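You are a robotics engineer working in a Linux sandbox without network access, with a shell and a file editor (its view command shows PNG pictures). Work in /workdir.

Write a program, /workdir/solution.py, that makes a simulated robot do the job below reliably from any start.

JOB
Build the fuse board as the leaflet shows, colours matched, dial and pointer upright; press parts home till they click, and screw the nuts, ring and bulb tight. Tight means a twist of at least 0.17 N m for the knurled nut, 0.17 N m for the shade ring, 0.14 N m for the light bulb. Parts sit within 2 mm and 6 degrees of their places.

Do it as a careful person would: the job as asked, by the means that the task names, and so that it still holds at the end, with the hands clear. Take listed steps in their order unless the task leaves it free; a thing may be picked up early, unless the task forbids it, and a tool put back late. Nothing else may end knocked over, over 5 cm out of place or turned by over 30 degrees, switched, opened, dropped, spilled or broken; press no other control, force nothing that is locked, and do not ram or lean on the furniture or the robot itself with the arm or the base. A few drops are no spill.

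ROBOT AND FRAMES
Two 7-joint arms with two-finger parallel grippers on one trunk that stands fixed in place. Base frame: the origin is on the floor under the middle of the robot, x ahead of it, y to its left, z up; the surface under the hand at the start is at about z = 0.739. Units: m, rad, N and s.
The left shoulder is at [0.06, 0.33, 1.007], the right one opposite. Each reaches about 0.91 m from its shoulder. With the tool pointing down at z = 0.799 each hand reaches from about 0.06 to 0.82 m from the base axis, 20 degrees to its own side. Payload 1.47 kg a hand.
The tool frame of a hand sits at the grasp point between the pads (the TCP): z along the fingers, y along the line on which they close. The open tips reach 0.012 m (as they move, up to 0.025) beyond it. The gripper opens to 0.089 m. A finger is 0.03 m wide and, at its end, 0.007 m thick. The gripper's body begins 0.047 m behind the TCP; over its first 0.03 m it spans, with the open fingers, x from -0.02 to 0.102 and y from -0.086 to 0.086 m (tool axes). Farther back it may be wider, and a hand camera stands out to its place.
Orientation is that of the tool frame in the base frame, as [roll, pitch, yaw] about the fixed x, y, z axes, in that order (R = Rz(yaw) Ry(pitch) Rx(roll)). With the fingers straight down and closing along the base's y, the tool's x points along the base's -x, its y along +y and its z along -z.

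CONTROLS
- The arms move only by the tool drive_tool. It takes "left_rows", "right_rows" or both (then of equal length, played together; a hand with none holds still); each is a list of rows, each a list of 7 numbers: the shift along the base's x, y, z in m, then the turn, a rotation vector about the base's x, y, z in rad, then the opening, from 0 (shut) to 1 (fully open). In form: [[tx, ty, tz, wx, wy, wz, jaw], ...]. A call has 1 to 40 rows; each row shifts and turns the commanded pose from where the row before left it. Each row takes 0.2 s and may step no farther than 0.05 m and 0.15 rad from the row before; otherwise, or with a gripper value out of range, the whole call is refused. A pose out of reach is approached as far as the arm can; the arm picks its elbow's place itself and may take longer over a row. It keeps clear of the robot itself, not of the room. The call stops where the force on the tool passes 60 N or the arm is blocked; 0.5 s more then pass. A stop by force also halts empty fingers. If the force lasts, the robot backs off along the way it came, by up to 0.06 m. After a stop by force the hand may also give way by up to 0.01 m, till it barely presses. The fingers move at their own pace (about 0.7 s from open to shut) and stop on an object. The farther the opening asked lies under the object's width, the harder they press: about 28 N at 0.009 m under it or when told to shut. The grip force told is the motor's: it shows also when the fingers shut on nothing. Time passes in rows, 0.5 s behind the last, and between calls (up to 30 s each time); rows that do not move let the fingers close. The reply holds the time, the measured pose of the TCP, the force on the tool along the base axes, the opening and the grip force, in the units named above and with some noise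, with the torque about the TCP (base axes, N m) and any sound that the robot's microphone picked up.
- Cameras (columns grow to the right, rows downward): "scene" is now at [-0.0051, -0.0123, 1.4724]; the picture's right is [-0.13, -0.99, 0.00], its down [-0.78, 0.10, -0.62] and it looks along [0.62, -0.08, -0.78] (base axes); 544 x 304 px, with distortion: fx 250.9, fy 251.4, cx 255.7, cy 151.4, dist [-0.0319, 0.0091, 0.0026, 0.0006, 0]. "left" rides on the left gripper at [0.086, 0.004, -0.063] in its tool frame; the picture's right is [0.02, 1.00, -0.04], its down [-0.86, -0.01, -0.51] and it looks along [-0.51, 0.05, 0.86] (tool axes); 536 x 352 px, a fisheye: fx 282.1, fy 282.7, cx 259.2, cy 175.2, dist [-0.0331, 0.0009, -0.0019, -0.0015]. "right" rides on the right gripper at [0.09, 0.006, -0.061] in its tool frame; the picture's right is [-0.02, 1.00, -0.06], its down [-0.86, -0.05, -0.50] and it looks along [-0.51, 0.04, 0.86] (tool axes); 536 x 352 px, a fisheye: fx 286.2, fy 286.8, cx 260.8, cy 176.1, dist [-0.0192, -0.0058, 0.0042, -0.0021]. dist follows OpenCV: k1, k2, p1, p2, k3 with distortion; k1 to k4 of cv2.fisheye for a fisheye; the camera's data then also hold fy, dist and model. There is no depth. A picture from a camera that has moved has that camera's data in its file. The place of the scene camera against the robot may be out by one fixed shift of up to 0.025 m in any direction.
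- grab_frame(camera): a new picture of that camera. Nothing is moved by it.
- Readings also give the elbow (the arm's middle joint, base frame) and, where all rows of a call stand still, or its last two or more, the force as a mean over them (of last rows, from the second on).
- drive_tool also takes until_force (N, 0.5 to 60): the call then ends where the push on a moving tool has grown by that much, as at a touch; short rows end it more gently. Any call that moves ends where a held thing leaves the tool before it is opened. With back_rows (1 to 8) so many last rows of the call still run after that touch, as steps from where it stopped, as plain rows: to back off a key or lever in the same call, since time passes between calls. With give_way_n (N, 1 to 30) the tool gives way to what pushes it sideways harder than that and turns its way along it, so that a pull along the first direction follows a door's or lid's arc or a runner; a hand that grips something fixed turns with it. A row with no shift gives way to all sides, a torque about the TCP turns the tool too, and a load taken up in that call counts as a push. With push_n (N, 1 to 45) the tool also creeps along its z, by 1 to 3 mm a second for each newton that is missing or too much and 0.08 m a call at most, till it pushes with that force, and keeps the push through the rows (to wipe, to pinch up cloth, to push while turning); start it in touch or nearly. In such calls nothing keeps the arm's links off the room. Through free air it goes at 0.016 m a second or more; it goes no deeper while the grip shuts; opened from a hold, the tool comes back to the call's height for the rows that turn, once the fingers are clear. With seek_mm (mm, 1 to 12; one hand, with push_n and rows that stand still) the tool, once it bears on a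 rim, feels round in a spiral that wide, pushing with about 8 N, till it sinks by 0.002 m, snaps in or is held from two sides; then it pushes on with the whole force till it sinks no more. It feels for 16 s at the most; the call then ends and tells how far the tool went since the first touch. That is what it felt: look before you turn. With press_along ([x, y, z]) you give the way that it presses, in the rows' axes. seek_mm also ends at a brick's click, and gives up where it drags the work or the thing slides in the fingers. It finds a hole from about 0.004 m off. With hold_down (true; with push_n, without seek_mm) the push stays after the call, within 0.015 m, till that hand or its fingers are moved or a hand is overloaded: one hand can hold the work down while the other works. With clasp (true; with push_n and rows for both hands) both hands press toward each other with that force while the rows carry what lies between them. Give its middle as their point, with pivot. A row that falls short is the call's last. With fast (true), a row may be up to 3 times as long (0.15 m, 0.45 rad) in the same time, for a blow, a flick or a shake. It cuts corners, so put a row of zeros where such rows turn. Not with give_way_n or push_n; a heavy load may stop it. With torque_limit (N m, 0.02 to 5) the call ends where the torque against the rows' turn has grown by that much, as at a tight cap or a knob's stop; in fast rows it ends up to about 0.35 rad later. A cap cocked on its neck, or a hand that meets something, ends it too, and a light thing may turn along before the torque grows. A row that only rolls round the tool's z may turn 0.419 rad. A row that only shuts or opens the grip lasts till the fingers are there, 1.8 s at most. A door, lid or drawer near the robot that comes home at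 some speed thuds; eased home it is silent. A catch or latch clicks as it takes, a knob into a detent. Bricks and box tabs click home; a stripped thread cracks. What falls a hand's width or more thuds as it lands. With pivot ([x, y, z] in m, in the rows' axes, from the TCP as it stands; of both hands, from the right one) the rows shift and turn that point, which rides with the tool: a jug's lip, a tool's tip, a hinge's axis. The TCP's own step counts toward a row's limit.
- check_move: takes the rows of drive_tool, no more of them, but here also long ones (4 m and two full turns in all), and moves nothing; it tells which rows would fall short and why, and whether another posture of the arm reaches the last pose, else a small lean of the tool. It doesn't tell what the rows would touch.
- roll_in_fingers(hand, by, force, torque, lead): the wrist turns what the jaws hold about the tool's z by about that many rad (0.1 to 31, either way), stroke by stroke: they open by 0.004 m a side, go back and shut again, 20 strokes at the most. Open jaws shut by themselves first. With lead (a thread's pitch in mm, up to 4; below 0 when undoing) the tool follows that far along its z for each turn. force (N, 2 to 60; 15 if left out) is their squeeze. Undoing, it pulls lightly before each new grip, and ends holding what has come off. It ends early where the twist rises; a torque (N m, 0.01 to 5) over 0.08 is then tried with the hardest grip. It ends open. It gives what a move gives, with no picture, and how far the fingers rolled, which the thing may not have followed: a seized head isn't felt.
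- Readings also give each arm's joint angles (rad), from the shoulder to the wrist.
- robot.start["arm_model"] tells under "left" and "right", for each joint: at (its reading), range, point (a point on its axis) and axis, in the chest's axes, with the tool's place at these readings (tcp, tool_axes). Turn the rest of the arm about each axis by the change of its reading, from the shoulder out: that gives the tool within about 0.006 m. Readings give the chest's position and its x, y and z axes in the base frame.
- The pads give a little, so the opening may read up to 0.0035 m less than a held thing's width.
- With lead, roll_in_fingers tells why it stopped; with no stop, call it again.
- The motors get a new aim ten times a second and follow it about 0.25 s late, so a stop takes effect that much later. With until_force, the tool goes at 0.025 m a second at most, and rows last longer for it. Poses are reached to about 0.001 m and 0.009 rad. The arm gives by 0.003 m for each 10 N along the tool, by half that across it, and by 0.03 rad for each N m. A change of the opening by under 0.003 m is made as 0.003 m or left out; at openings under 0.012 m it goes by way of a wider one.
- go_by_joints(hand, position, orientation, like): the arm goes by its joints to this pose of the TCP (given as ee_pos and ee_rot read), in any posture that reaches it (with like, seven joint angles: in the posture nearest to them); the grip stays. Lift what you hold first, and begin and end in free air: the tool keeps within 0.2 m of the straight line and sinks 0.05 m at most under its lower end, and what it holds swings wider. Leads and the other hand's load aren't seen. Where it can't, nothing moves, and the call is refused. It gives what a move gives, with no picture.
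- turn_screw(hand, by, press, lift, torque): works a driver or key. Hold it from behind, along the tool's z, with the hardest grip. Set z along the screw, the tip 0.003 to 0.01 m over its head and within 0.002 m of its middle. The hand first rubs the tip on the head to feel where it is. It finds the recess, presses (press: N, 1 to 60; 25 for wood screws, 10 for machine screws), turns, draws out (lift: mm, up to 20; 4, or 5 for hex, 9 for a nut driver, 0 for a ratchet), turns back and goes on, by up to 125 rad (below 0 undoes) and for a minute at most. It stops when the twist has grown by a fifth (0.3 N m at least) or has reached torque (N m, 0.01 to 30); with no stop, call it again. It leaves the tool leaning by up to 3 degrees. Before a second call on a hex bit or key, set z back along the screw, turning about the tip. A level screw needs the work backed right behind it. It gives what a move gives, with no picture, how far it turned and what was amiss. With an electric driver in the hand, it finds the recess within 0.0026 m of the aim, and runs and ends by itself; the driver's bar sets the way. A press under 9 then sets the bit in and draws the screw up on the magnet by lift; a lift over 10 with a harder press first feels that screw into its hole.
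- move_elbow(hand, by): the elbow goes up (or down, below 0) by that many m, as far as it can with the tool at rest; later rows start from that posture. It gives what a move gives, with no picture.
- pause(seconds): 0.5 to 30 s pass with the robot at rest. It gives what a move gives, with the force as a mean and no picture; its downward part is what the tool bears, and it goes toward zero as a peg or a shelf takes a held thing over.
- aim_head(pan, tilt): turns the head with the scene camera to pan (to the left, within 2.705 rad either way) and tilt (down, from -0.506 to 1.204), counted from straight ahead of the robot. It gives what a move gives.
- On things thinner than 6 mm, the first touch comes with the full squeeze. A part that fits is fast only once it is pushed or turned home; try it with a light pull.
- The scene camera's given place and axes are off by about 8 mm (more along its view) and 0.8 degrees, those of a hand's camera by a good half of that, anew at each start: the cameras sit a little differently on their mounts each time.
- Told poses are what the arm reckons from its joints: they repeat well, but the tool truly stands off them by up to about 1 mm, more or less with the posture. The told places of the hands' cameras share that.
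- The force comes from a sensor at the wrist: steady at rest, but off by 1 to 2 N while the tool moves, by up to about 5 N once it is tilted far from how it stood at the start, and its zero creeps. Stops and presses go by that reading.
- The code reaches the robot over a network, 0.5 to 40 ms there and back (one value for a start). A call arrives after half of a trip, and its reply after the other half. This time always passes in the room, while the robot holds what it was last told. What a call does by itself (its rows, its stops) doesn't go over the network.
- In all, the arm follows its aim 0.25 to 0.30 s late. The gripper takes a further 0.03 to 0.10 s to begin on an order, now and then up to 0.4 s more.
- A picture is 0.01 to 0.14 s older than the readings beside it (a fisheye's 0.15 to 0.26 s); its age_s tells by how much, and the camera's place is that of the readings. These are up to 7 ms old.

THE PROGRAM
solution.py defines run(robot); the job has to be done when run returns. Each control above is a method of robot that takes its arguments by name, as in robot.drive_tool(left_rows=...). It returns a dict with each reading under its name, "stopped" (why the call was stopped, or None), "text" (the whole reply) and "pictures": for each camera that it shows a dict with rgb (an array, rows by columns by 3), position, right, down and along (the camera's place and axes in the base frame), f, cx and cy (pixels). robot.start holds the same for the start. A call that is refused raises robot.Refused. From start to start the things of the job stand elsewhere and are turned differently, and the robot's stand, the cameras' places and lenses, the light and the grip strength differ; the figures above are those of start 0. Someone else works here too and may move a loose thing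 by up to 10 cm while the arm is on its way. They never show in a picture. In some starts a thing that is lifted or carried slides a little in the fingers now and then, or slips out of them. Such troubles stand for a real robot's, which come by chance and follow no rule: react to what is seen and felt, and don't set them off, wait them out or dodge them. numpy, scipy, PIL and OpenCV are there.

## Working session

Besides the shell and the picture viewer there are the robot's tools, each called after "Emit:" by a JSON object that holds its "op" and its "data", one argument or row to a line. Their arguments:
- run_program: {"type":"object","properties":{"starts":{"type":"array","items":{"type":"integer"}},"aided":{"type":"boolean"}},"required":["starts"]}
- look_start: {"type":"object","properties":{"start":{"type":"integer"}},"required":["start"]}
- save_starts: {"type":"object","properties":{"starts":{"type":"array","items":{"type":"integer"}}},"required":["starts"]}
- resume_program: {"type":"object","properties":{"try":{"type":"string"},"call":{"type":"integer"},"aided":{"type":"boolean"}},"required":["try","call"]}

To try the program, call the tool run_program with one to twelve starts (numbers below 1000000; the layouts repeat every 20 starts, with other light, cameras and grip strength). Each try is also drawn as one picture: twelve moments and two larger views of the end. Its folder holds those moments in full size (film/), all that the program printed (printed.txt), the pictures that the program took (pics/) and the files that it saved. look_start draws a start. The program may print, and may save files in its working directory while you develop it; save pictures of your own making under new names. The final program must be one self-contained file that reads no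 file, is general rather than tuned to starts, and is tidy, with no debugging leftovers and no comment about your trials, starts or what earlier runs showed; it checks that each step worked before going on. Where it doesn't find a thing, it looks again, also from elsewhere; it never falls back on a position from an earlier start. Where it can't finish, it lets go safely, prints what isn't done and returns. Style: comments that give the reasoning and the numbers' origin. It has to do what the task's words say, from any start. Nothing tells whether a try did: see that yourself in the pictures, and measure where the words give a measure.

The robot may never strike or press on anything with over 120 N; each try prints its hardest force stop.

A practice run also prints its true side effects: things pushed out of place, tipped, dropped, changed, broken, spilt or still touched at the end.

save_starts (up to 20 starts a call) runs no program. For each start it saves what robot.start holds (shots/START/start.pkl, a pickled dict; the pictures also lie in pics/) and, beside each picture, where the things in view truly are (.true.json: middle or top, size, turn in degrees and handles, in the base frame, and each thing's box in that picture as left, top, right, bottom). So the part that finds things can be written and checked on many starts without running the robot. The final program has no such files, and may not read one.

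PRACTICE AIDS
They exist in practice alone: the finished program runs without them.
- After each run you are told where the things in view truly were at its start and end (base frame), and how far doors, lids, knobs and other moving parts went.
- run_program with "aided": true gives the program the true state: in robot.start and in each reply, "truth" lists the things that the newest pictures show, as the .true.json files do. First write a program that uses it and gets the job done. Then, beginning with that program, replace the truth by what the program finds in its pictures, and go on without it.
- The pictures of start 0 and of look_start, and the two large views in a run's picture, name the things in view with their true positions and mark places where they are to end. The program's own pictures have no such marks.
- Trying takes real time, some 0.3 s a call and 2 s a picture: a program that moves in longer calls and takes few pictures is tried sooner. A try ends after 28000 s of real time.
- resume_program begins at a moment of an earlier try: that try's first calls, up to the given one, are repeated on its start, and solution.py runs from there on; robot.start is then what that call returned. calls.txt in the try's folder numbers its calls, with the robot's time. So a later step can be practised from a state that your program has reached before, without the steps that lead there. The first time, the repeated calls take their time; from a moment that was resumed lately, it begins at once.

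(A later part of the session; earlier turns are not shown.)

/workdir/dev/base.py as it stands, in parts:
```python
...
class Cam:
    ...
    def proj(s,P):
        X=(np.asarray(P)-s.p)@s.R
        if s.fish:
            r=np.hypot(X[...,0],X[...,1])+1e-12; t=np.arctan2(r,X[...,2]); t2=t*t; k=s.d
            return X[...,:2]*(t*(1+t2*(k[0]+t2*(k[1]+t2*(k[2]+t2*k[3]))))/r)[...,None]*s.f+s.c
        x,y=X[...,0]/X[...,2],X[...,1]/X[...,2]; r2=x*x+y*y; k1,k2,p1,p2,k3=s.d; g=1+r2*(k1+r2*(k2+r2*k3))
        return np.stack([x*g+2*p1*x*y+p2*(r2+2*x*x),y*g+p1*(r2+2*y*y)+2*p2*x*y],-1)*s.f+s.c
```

```bash
cd /workdir; grep -e dq -e refus -e STOP runs/005_start5/printed.txt | awk 'NR%5==0' | cut -c1-200; grep "^right at" runs/005_start5/printed.txt | head -5| cut -c1-100; cat > t.py <<'E'
exec(open('dev/base.py').read())
for s in (5,33):
    L=pickle.load(open(f'runs/005_start{s}/log.pkl','rb'))
    rows={}
    for tag,rep,_ in L:
        if tag in('board','bdet'): continue
        c=Cam(rep['pictures']['right']); x,y=c.c.astype(int); h=dict(link=110,base=115,block=105,bulb=110,carrier=95,stand=95,holder=80,meter=75).get(tag,55)
        rows.setdefault(tag,[]).append(cv2.resize(c.rgb[y-h:y+h,x-h:x+h][::-1,::-1,::-1],(300,300),interpolation=cv2.INTER_CUBIC))
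    M=np.zeros((300*len(rows),1800,3),'u1')
    for i,r in enumerate(rows.values()): M[300*i:300*i+300,:300*len(r)]=np.hstack(r)
    M=(255*(M/255)**0.8).astype('u1')
    cv2.imwrite(f'v/c{s}.png',M)
E
python3 t.py
```

```text
board dq [ 0.04  0.   -0.05  0.    0.02 -0.01 -0.01] None 22
bdet dq [-0.04  0.    0.04  0.   -0.02 -0.    0.02] None 47
link dq [-0. -0.  0.  0. -0. -0.  0.] None 79
knob dq [ 0.04 -0.   -0.04  0.   -0.01 -0.    0.  ] None 103
base dq [ 0.02  0.   -0.02 -0.    0.01  0.   -0.01] None 128
bulb dq [ 0.03  0.   -0.04  0.    0.01 -0.   -0.01] None 152
carrier dq [-0.06  0.    0.06 -0.    0.01  0.   -0.01] None 175
bush dq [ 0.01 -0.   -0.01 -0.   -0.   -0.    0.  ] None 196
lamp dq [-0.03 -0.    0.03  0.   -0.01 -0.    0.01] None 220
right at [ 0.5904 -0.1105  0.9189] err mm [ 0.47 -0.41  0.91] deg [-0.02 -0.03  0.07] q [ 0.476  0.5
right at [ 0.5974 -0.1042  0.9479] err mm [0.02 0.31 0.18] deg [ 0.04  0.09 -0.03] q [ 0.257  0.583 
right at [ 0.5995 -0.0918  0.9675] err mm [-0.16 -0.44  0.08] deg [ 0.17  0.15 -0.31] q [ 0.593  0.4
right at [ 0.5581 -0.0851  0.9631] err mm [ 0.28 -0.31 -0.51] deg [-0.06  0.01 -0.13] q [ 0.48   0.0
right at [ 0.5856 -0.1746  0.8972] err mm [-0.98  0.21  0.03] deg [-0.52 -0.3   0.39] q [0.225 0.236
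```

View /workdir/v/c5.png

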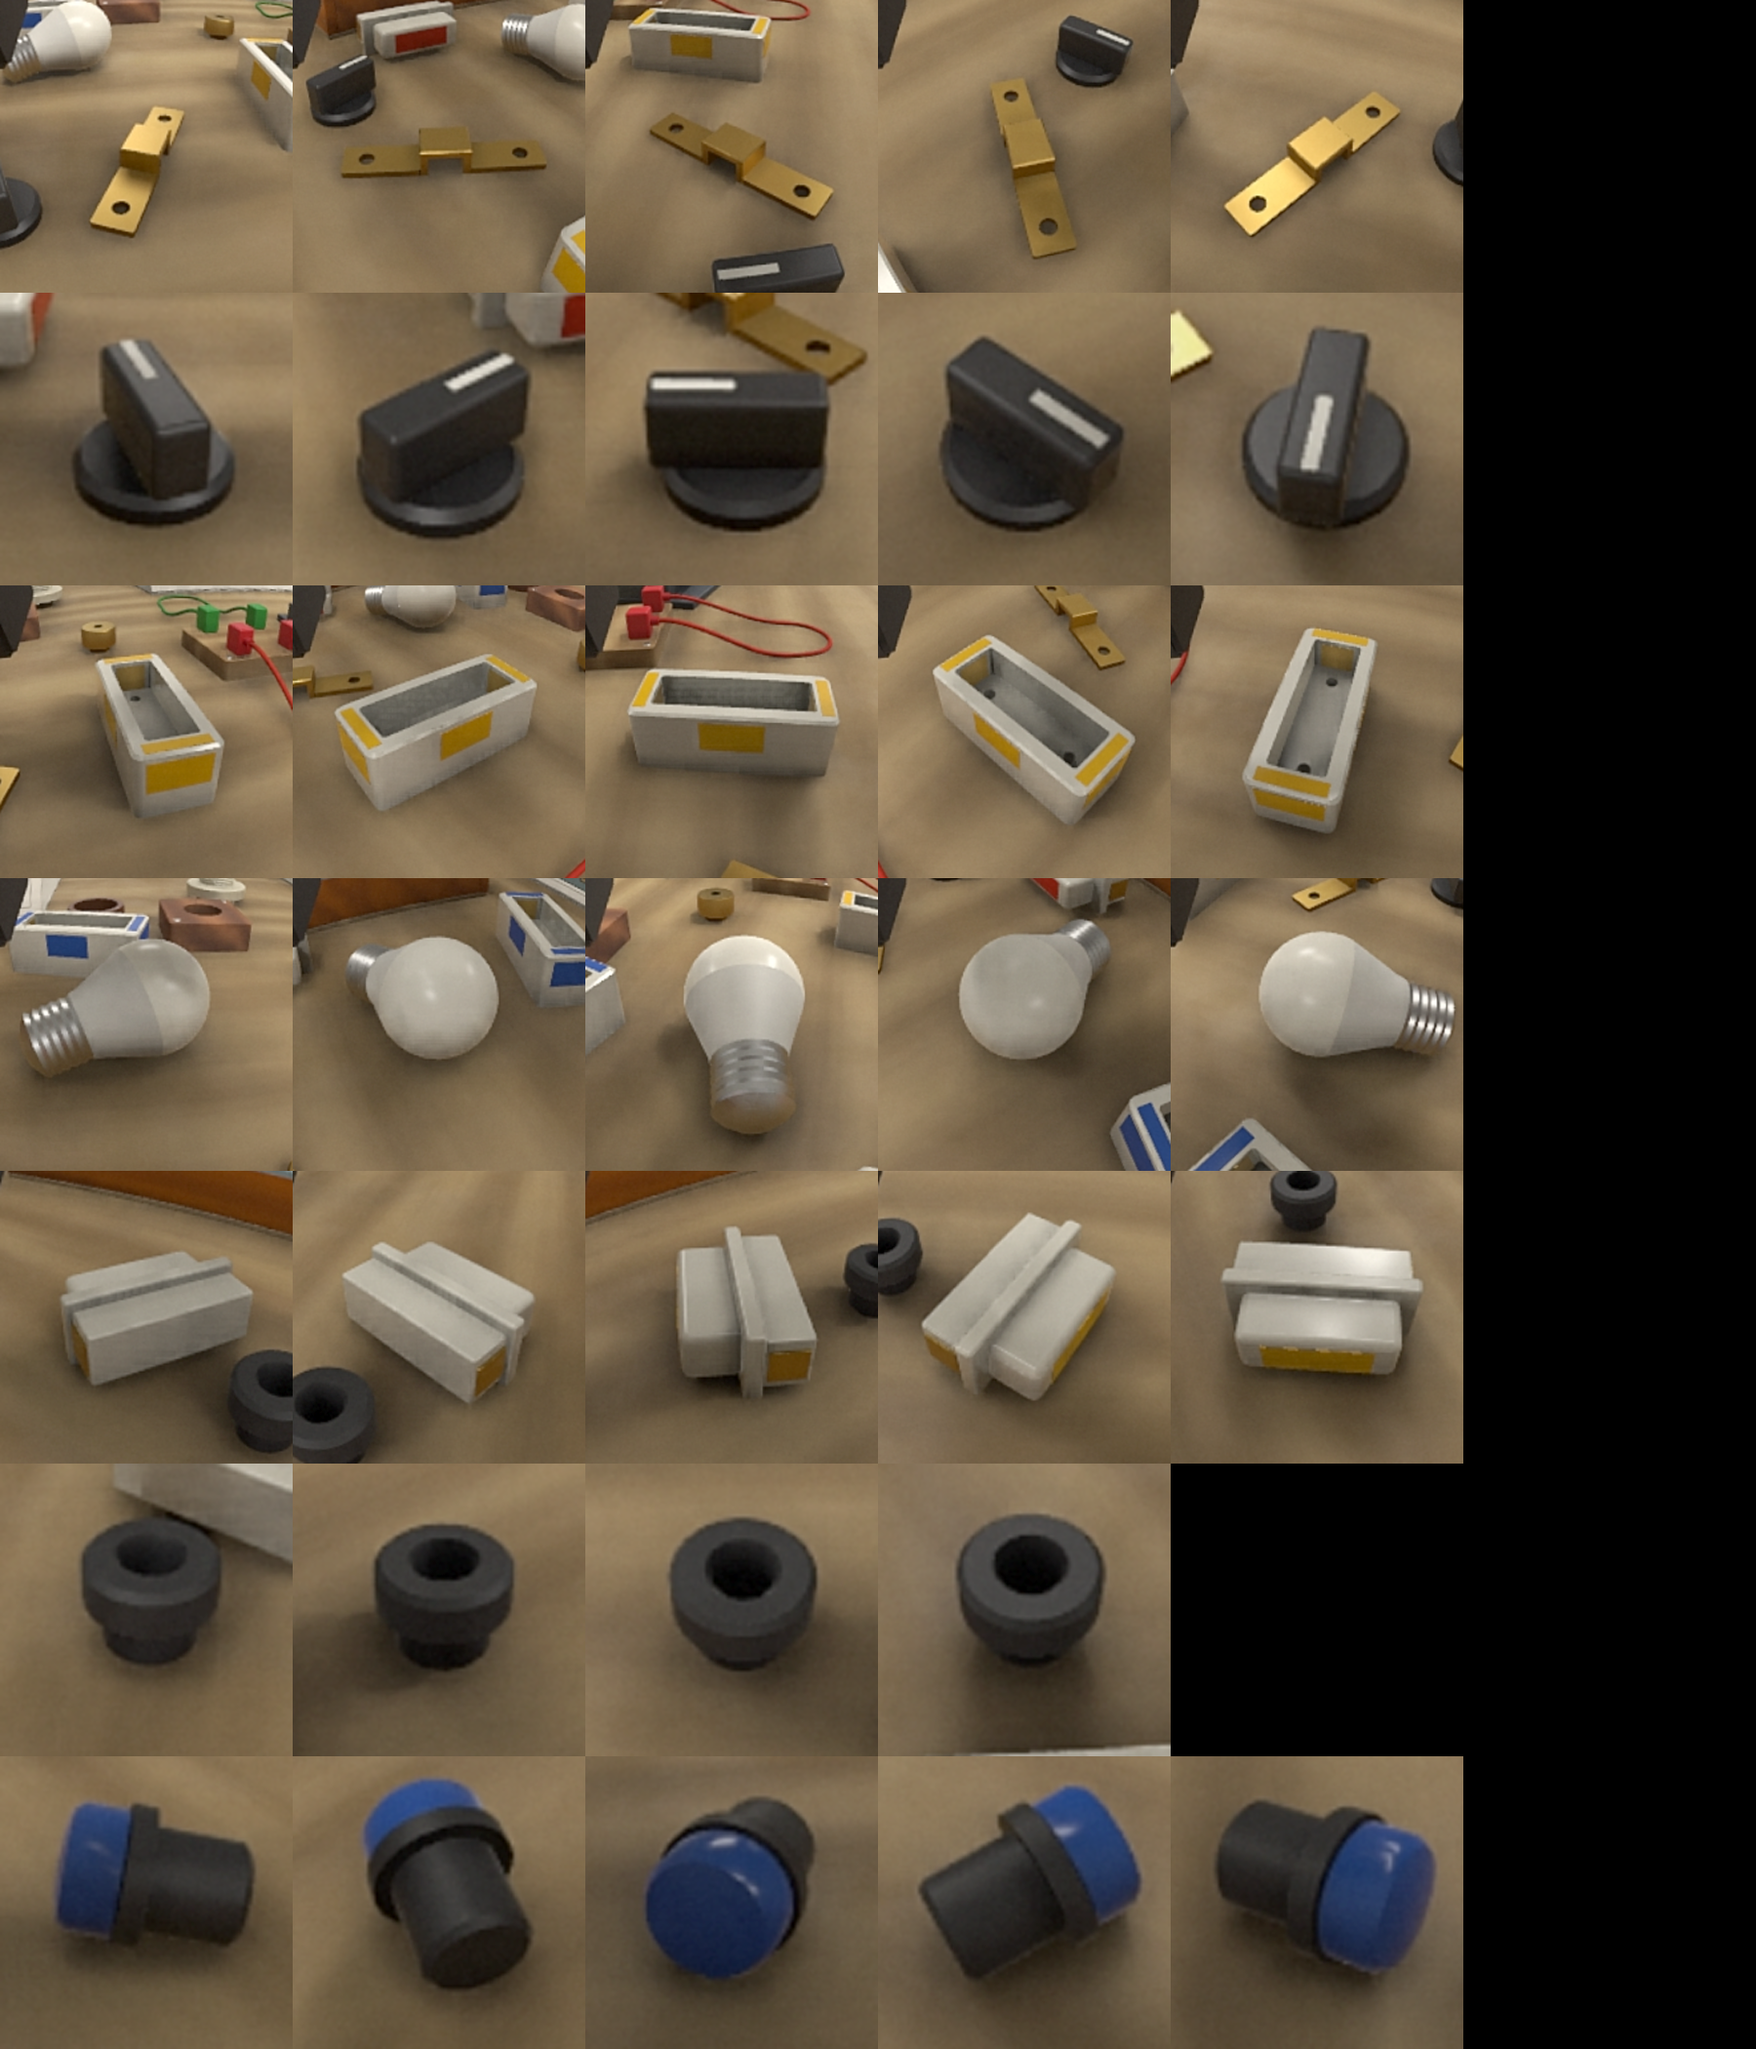

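View /workdir/v/c33.png

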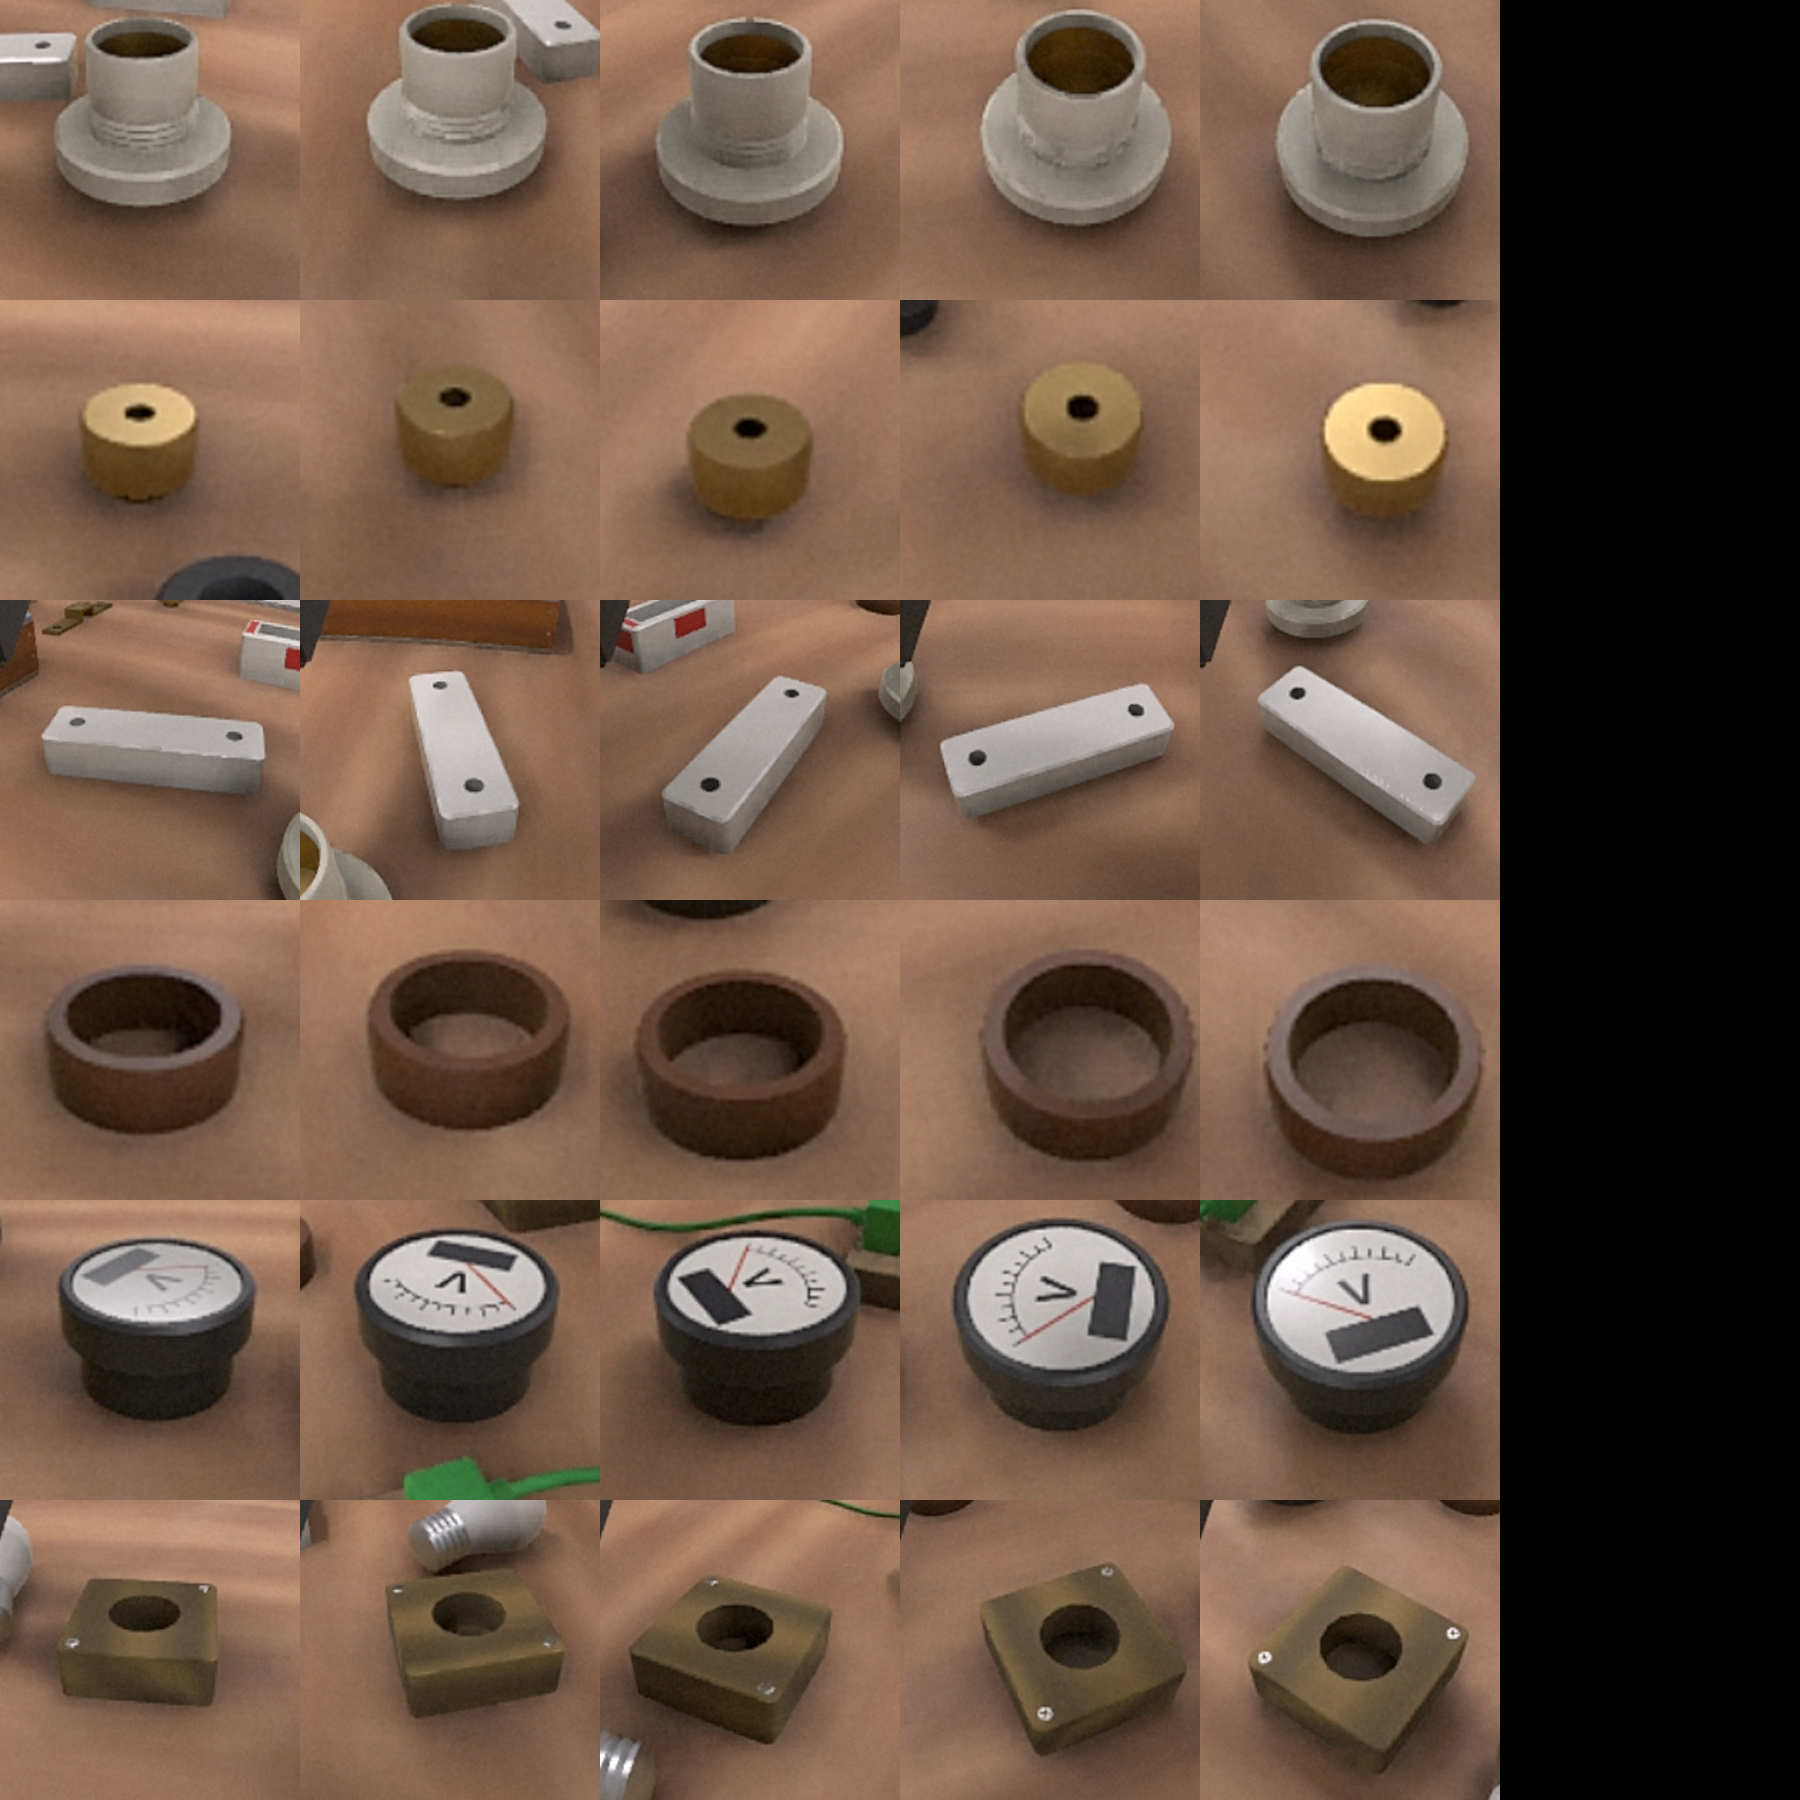

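```bash
cd /workdir; cat > t.py <<'E'
exec(open('dev/base.py').read())
import json
S={}
for s in range(20):
    T=json.load(open(f'shots/{s}/pics/000_scene.true.json'))['things']; k=T[0]['size'][0]/.3
    for t in T: S.setdefault(t['name'].split()[-1],[]).append(np.array(t['size'])/k*1000)
for n,v in S.items(): print(n,np.mean(v,0).round(2),np.std(v,0).round(2))
L=pickle.load(open(f'runs/005_start5/log.pkl','rb'))
c=Cam(L[0][1]['pictures']['right'])
V,U=np.meshgrid(110-np.arange(880)/4,-160+np.arange(1280)/4,indexing='ij')
P=np.dstack([.596+V*1.15e-3,-.096-U*1.15e-3,U*0+.732+.0345])
im=cv2.remap(c.rgb,c.proj(P).astype('f4'),None,cv2.INTER_CUBIC)[...,::-1].copy()
for u in range(-150,151,50):
  for v in range(-100,101,50): cv2.drawMarker(im,((u+160)*4,(110-v)*4),(0,255,255),0,7)
d=[l[1]['pictures']['right']['rgb'][::-1,::-1,::-1] for l in L if l[0]=='bdet']
print(len(d),sum(l[0]=='board' for l in L))
cv2.imwrite('v/a.png',np.hstack([im,cv2.resize(np.vstack([d[0],d[3],d[-1]]),(447,880))]))
E
python3 t.py; awk '{d=$2-p;p=$2;s[$4]+=d;n[$4]++}END{for(k in s)print k,s[k]/n[k],n[k]}' runs/005_start5/calls.txt
```

```text
board [300.   200.07  62.64] [0.   0.3  0.26]
block [23.77 79.98 16.3 ] [0.23 0.27 0.21]
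link [14.43 76.43 10.74] [0.18 0.27 0.23]
base [29.   70.97 25.5 ] [0.29 0.27 0.29]
carrier [23.77 57.32 35.64] [0.23 0.27 0.28]
lamp [26.36 26.36 34.29] [0.3  0.3  0.26]
voltmeter [49.03 49.03 30.55] [0.25 0.25 0.22]
knob [30.81 32.64 19.99] [0.28 0.22 0.23]
bush [24.68 23.3  19.48] [0.25 0.28 0.3 ]
3 6
drive_tool 1.01975 81
grab_frame 0.00222222 45
aim_head 2.3 1
go_by_joints 3.72791 43
pause 1.00698 43Traceback (most recent call last):
  File "/workdir/t.py", line 17, in <module>
    cv2.imwrite('v/a.png',np.hstack([im,cv2.resize(np.vstack([d[0],d[3],d[-1]]),(447,880))]))
                                                                   ~^^^
IndexError: list index out of range
```

View /workdir/v/a.png

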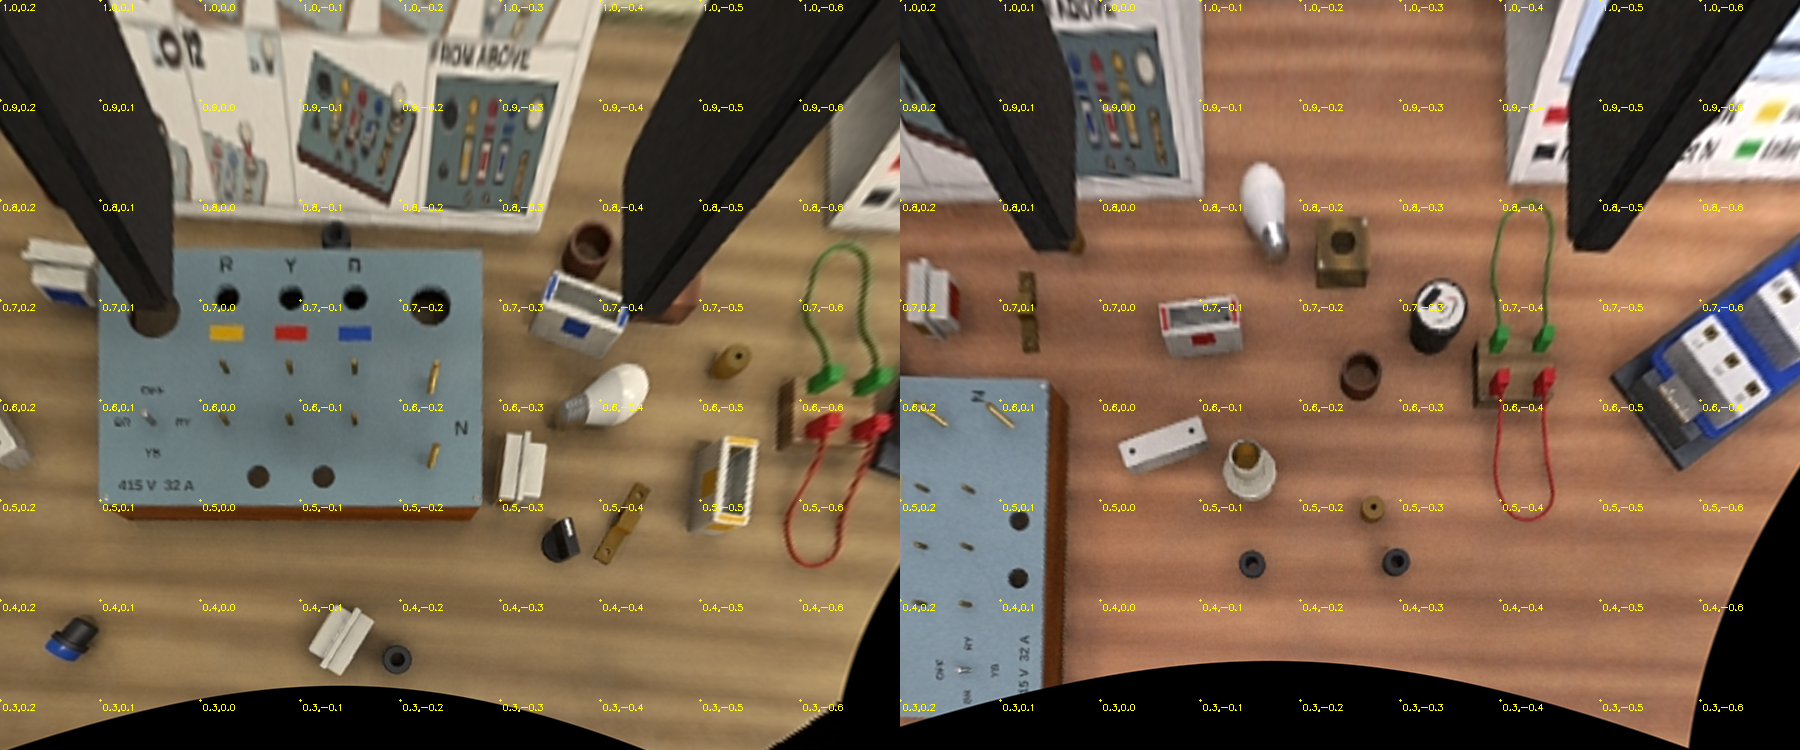

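```bash
cd /workdir; sed -i 's/d\[3\]/d[1]/' t.py; python3 t.py >/dev/null
```

```text
(no output)
```

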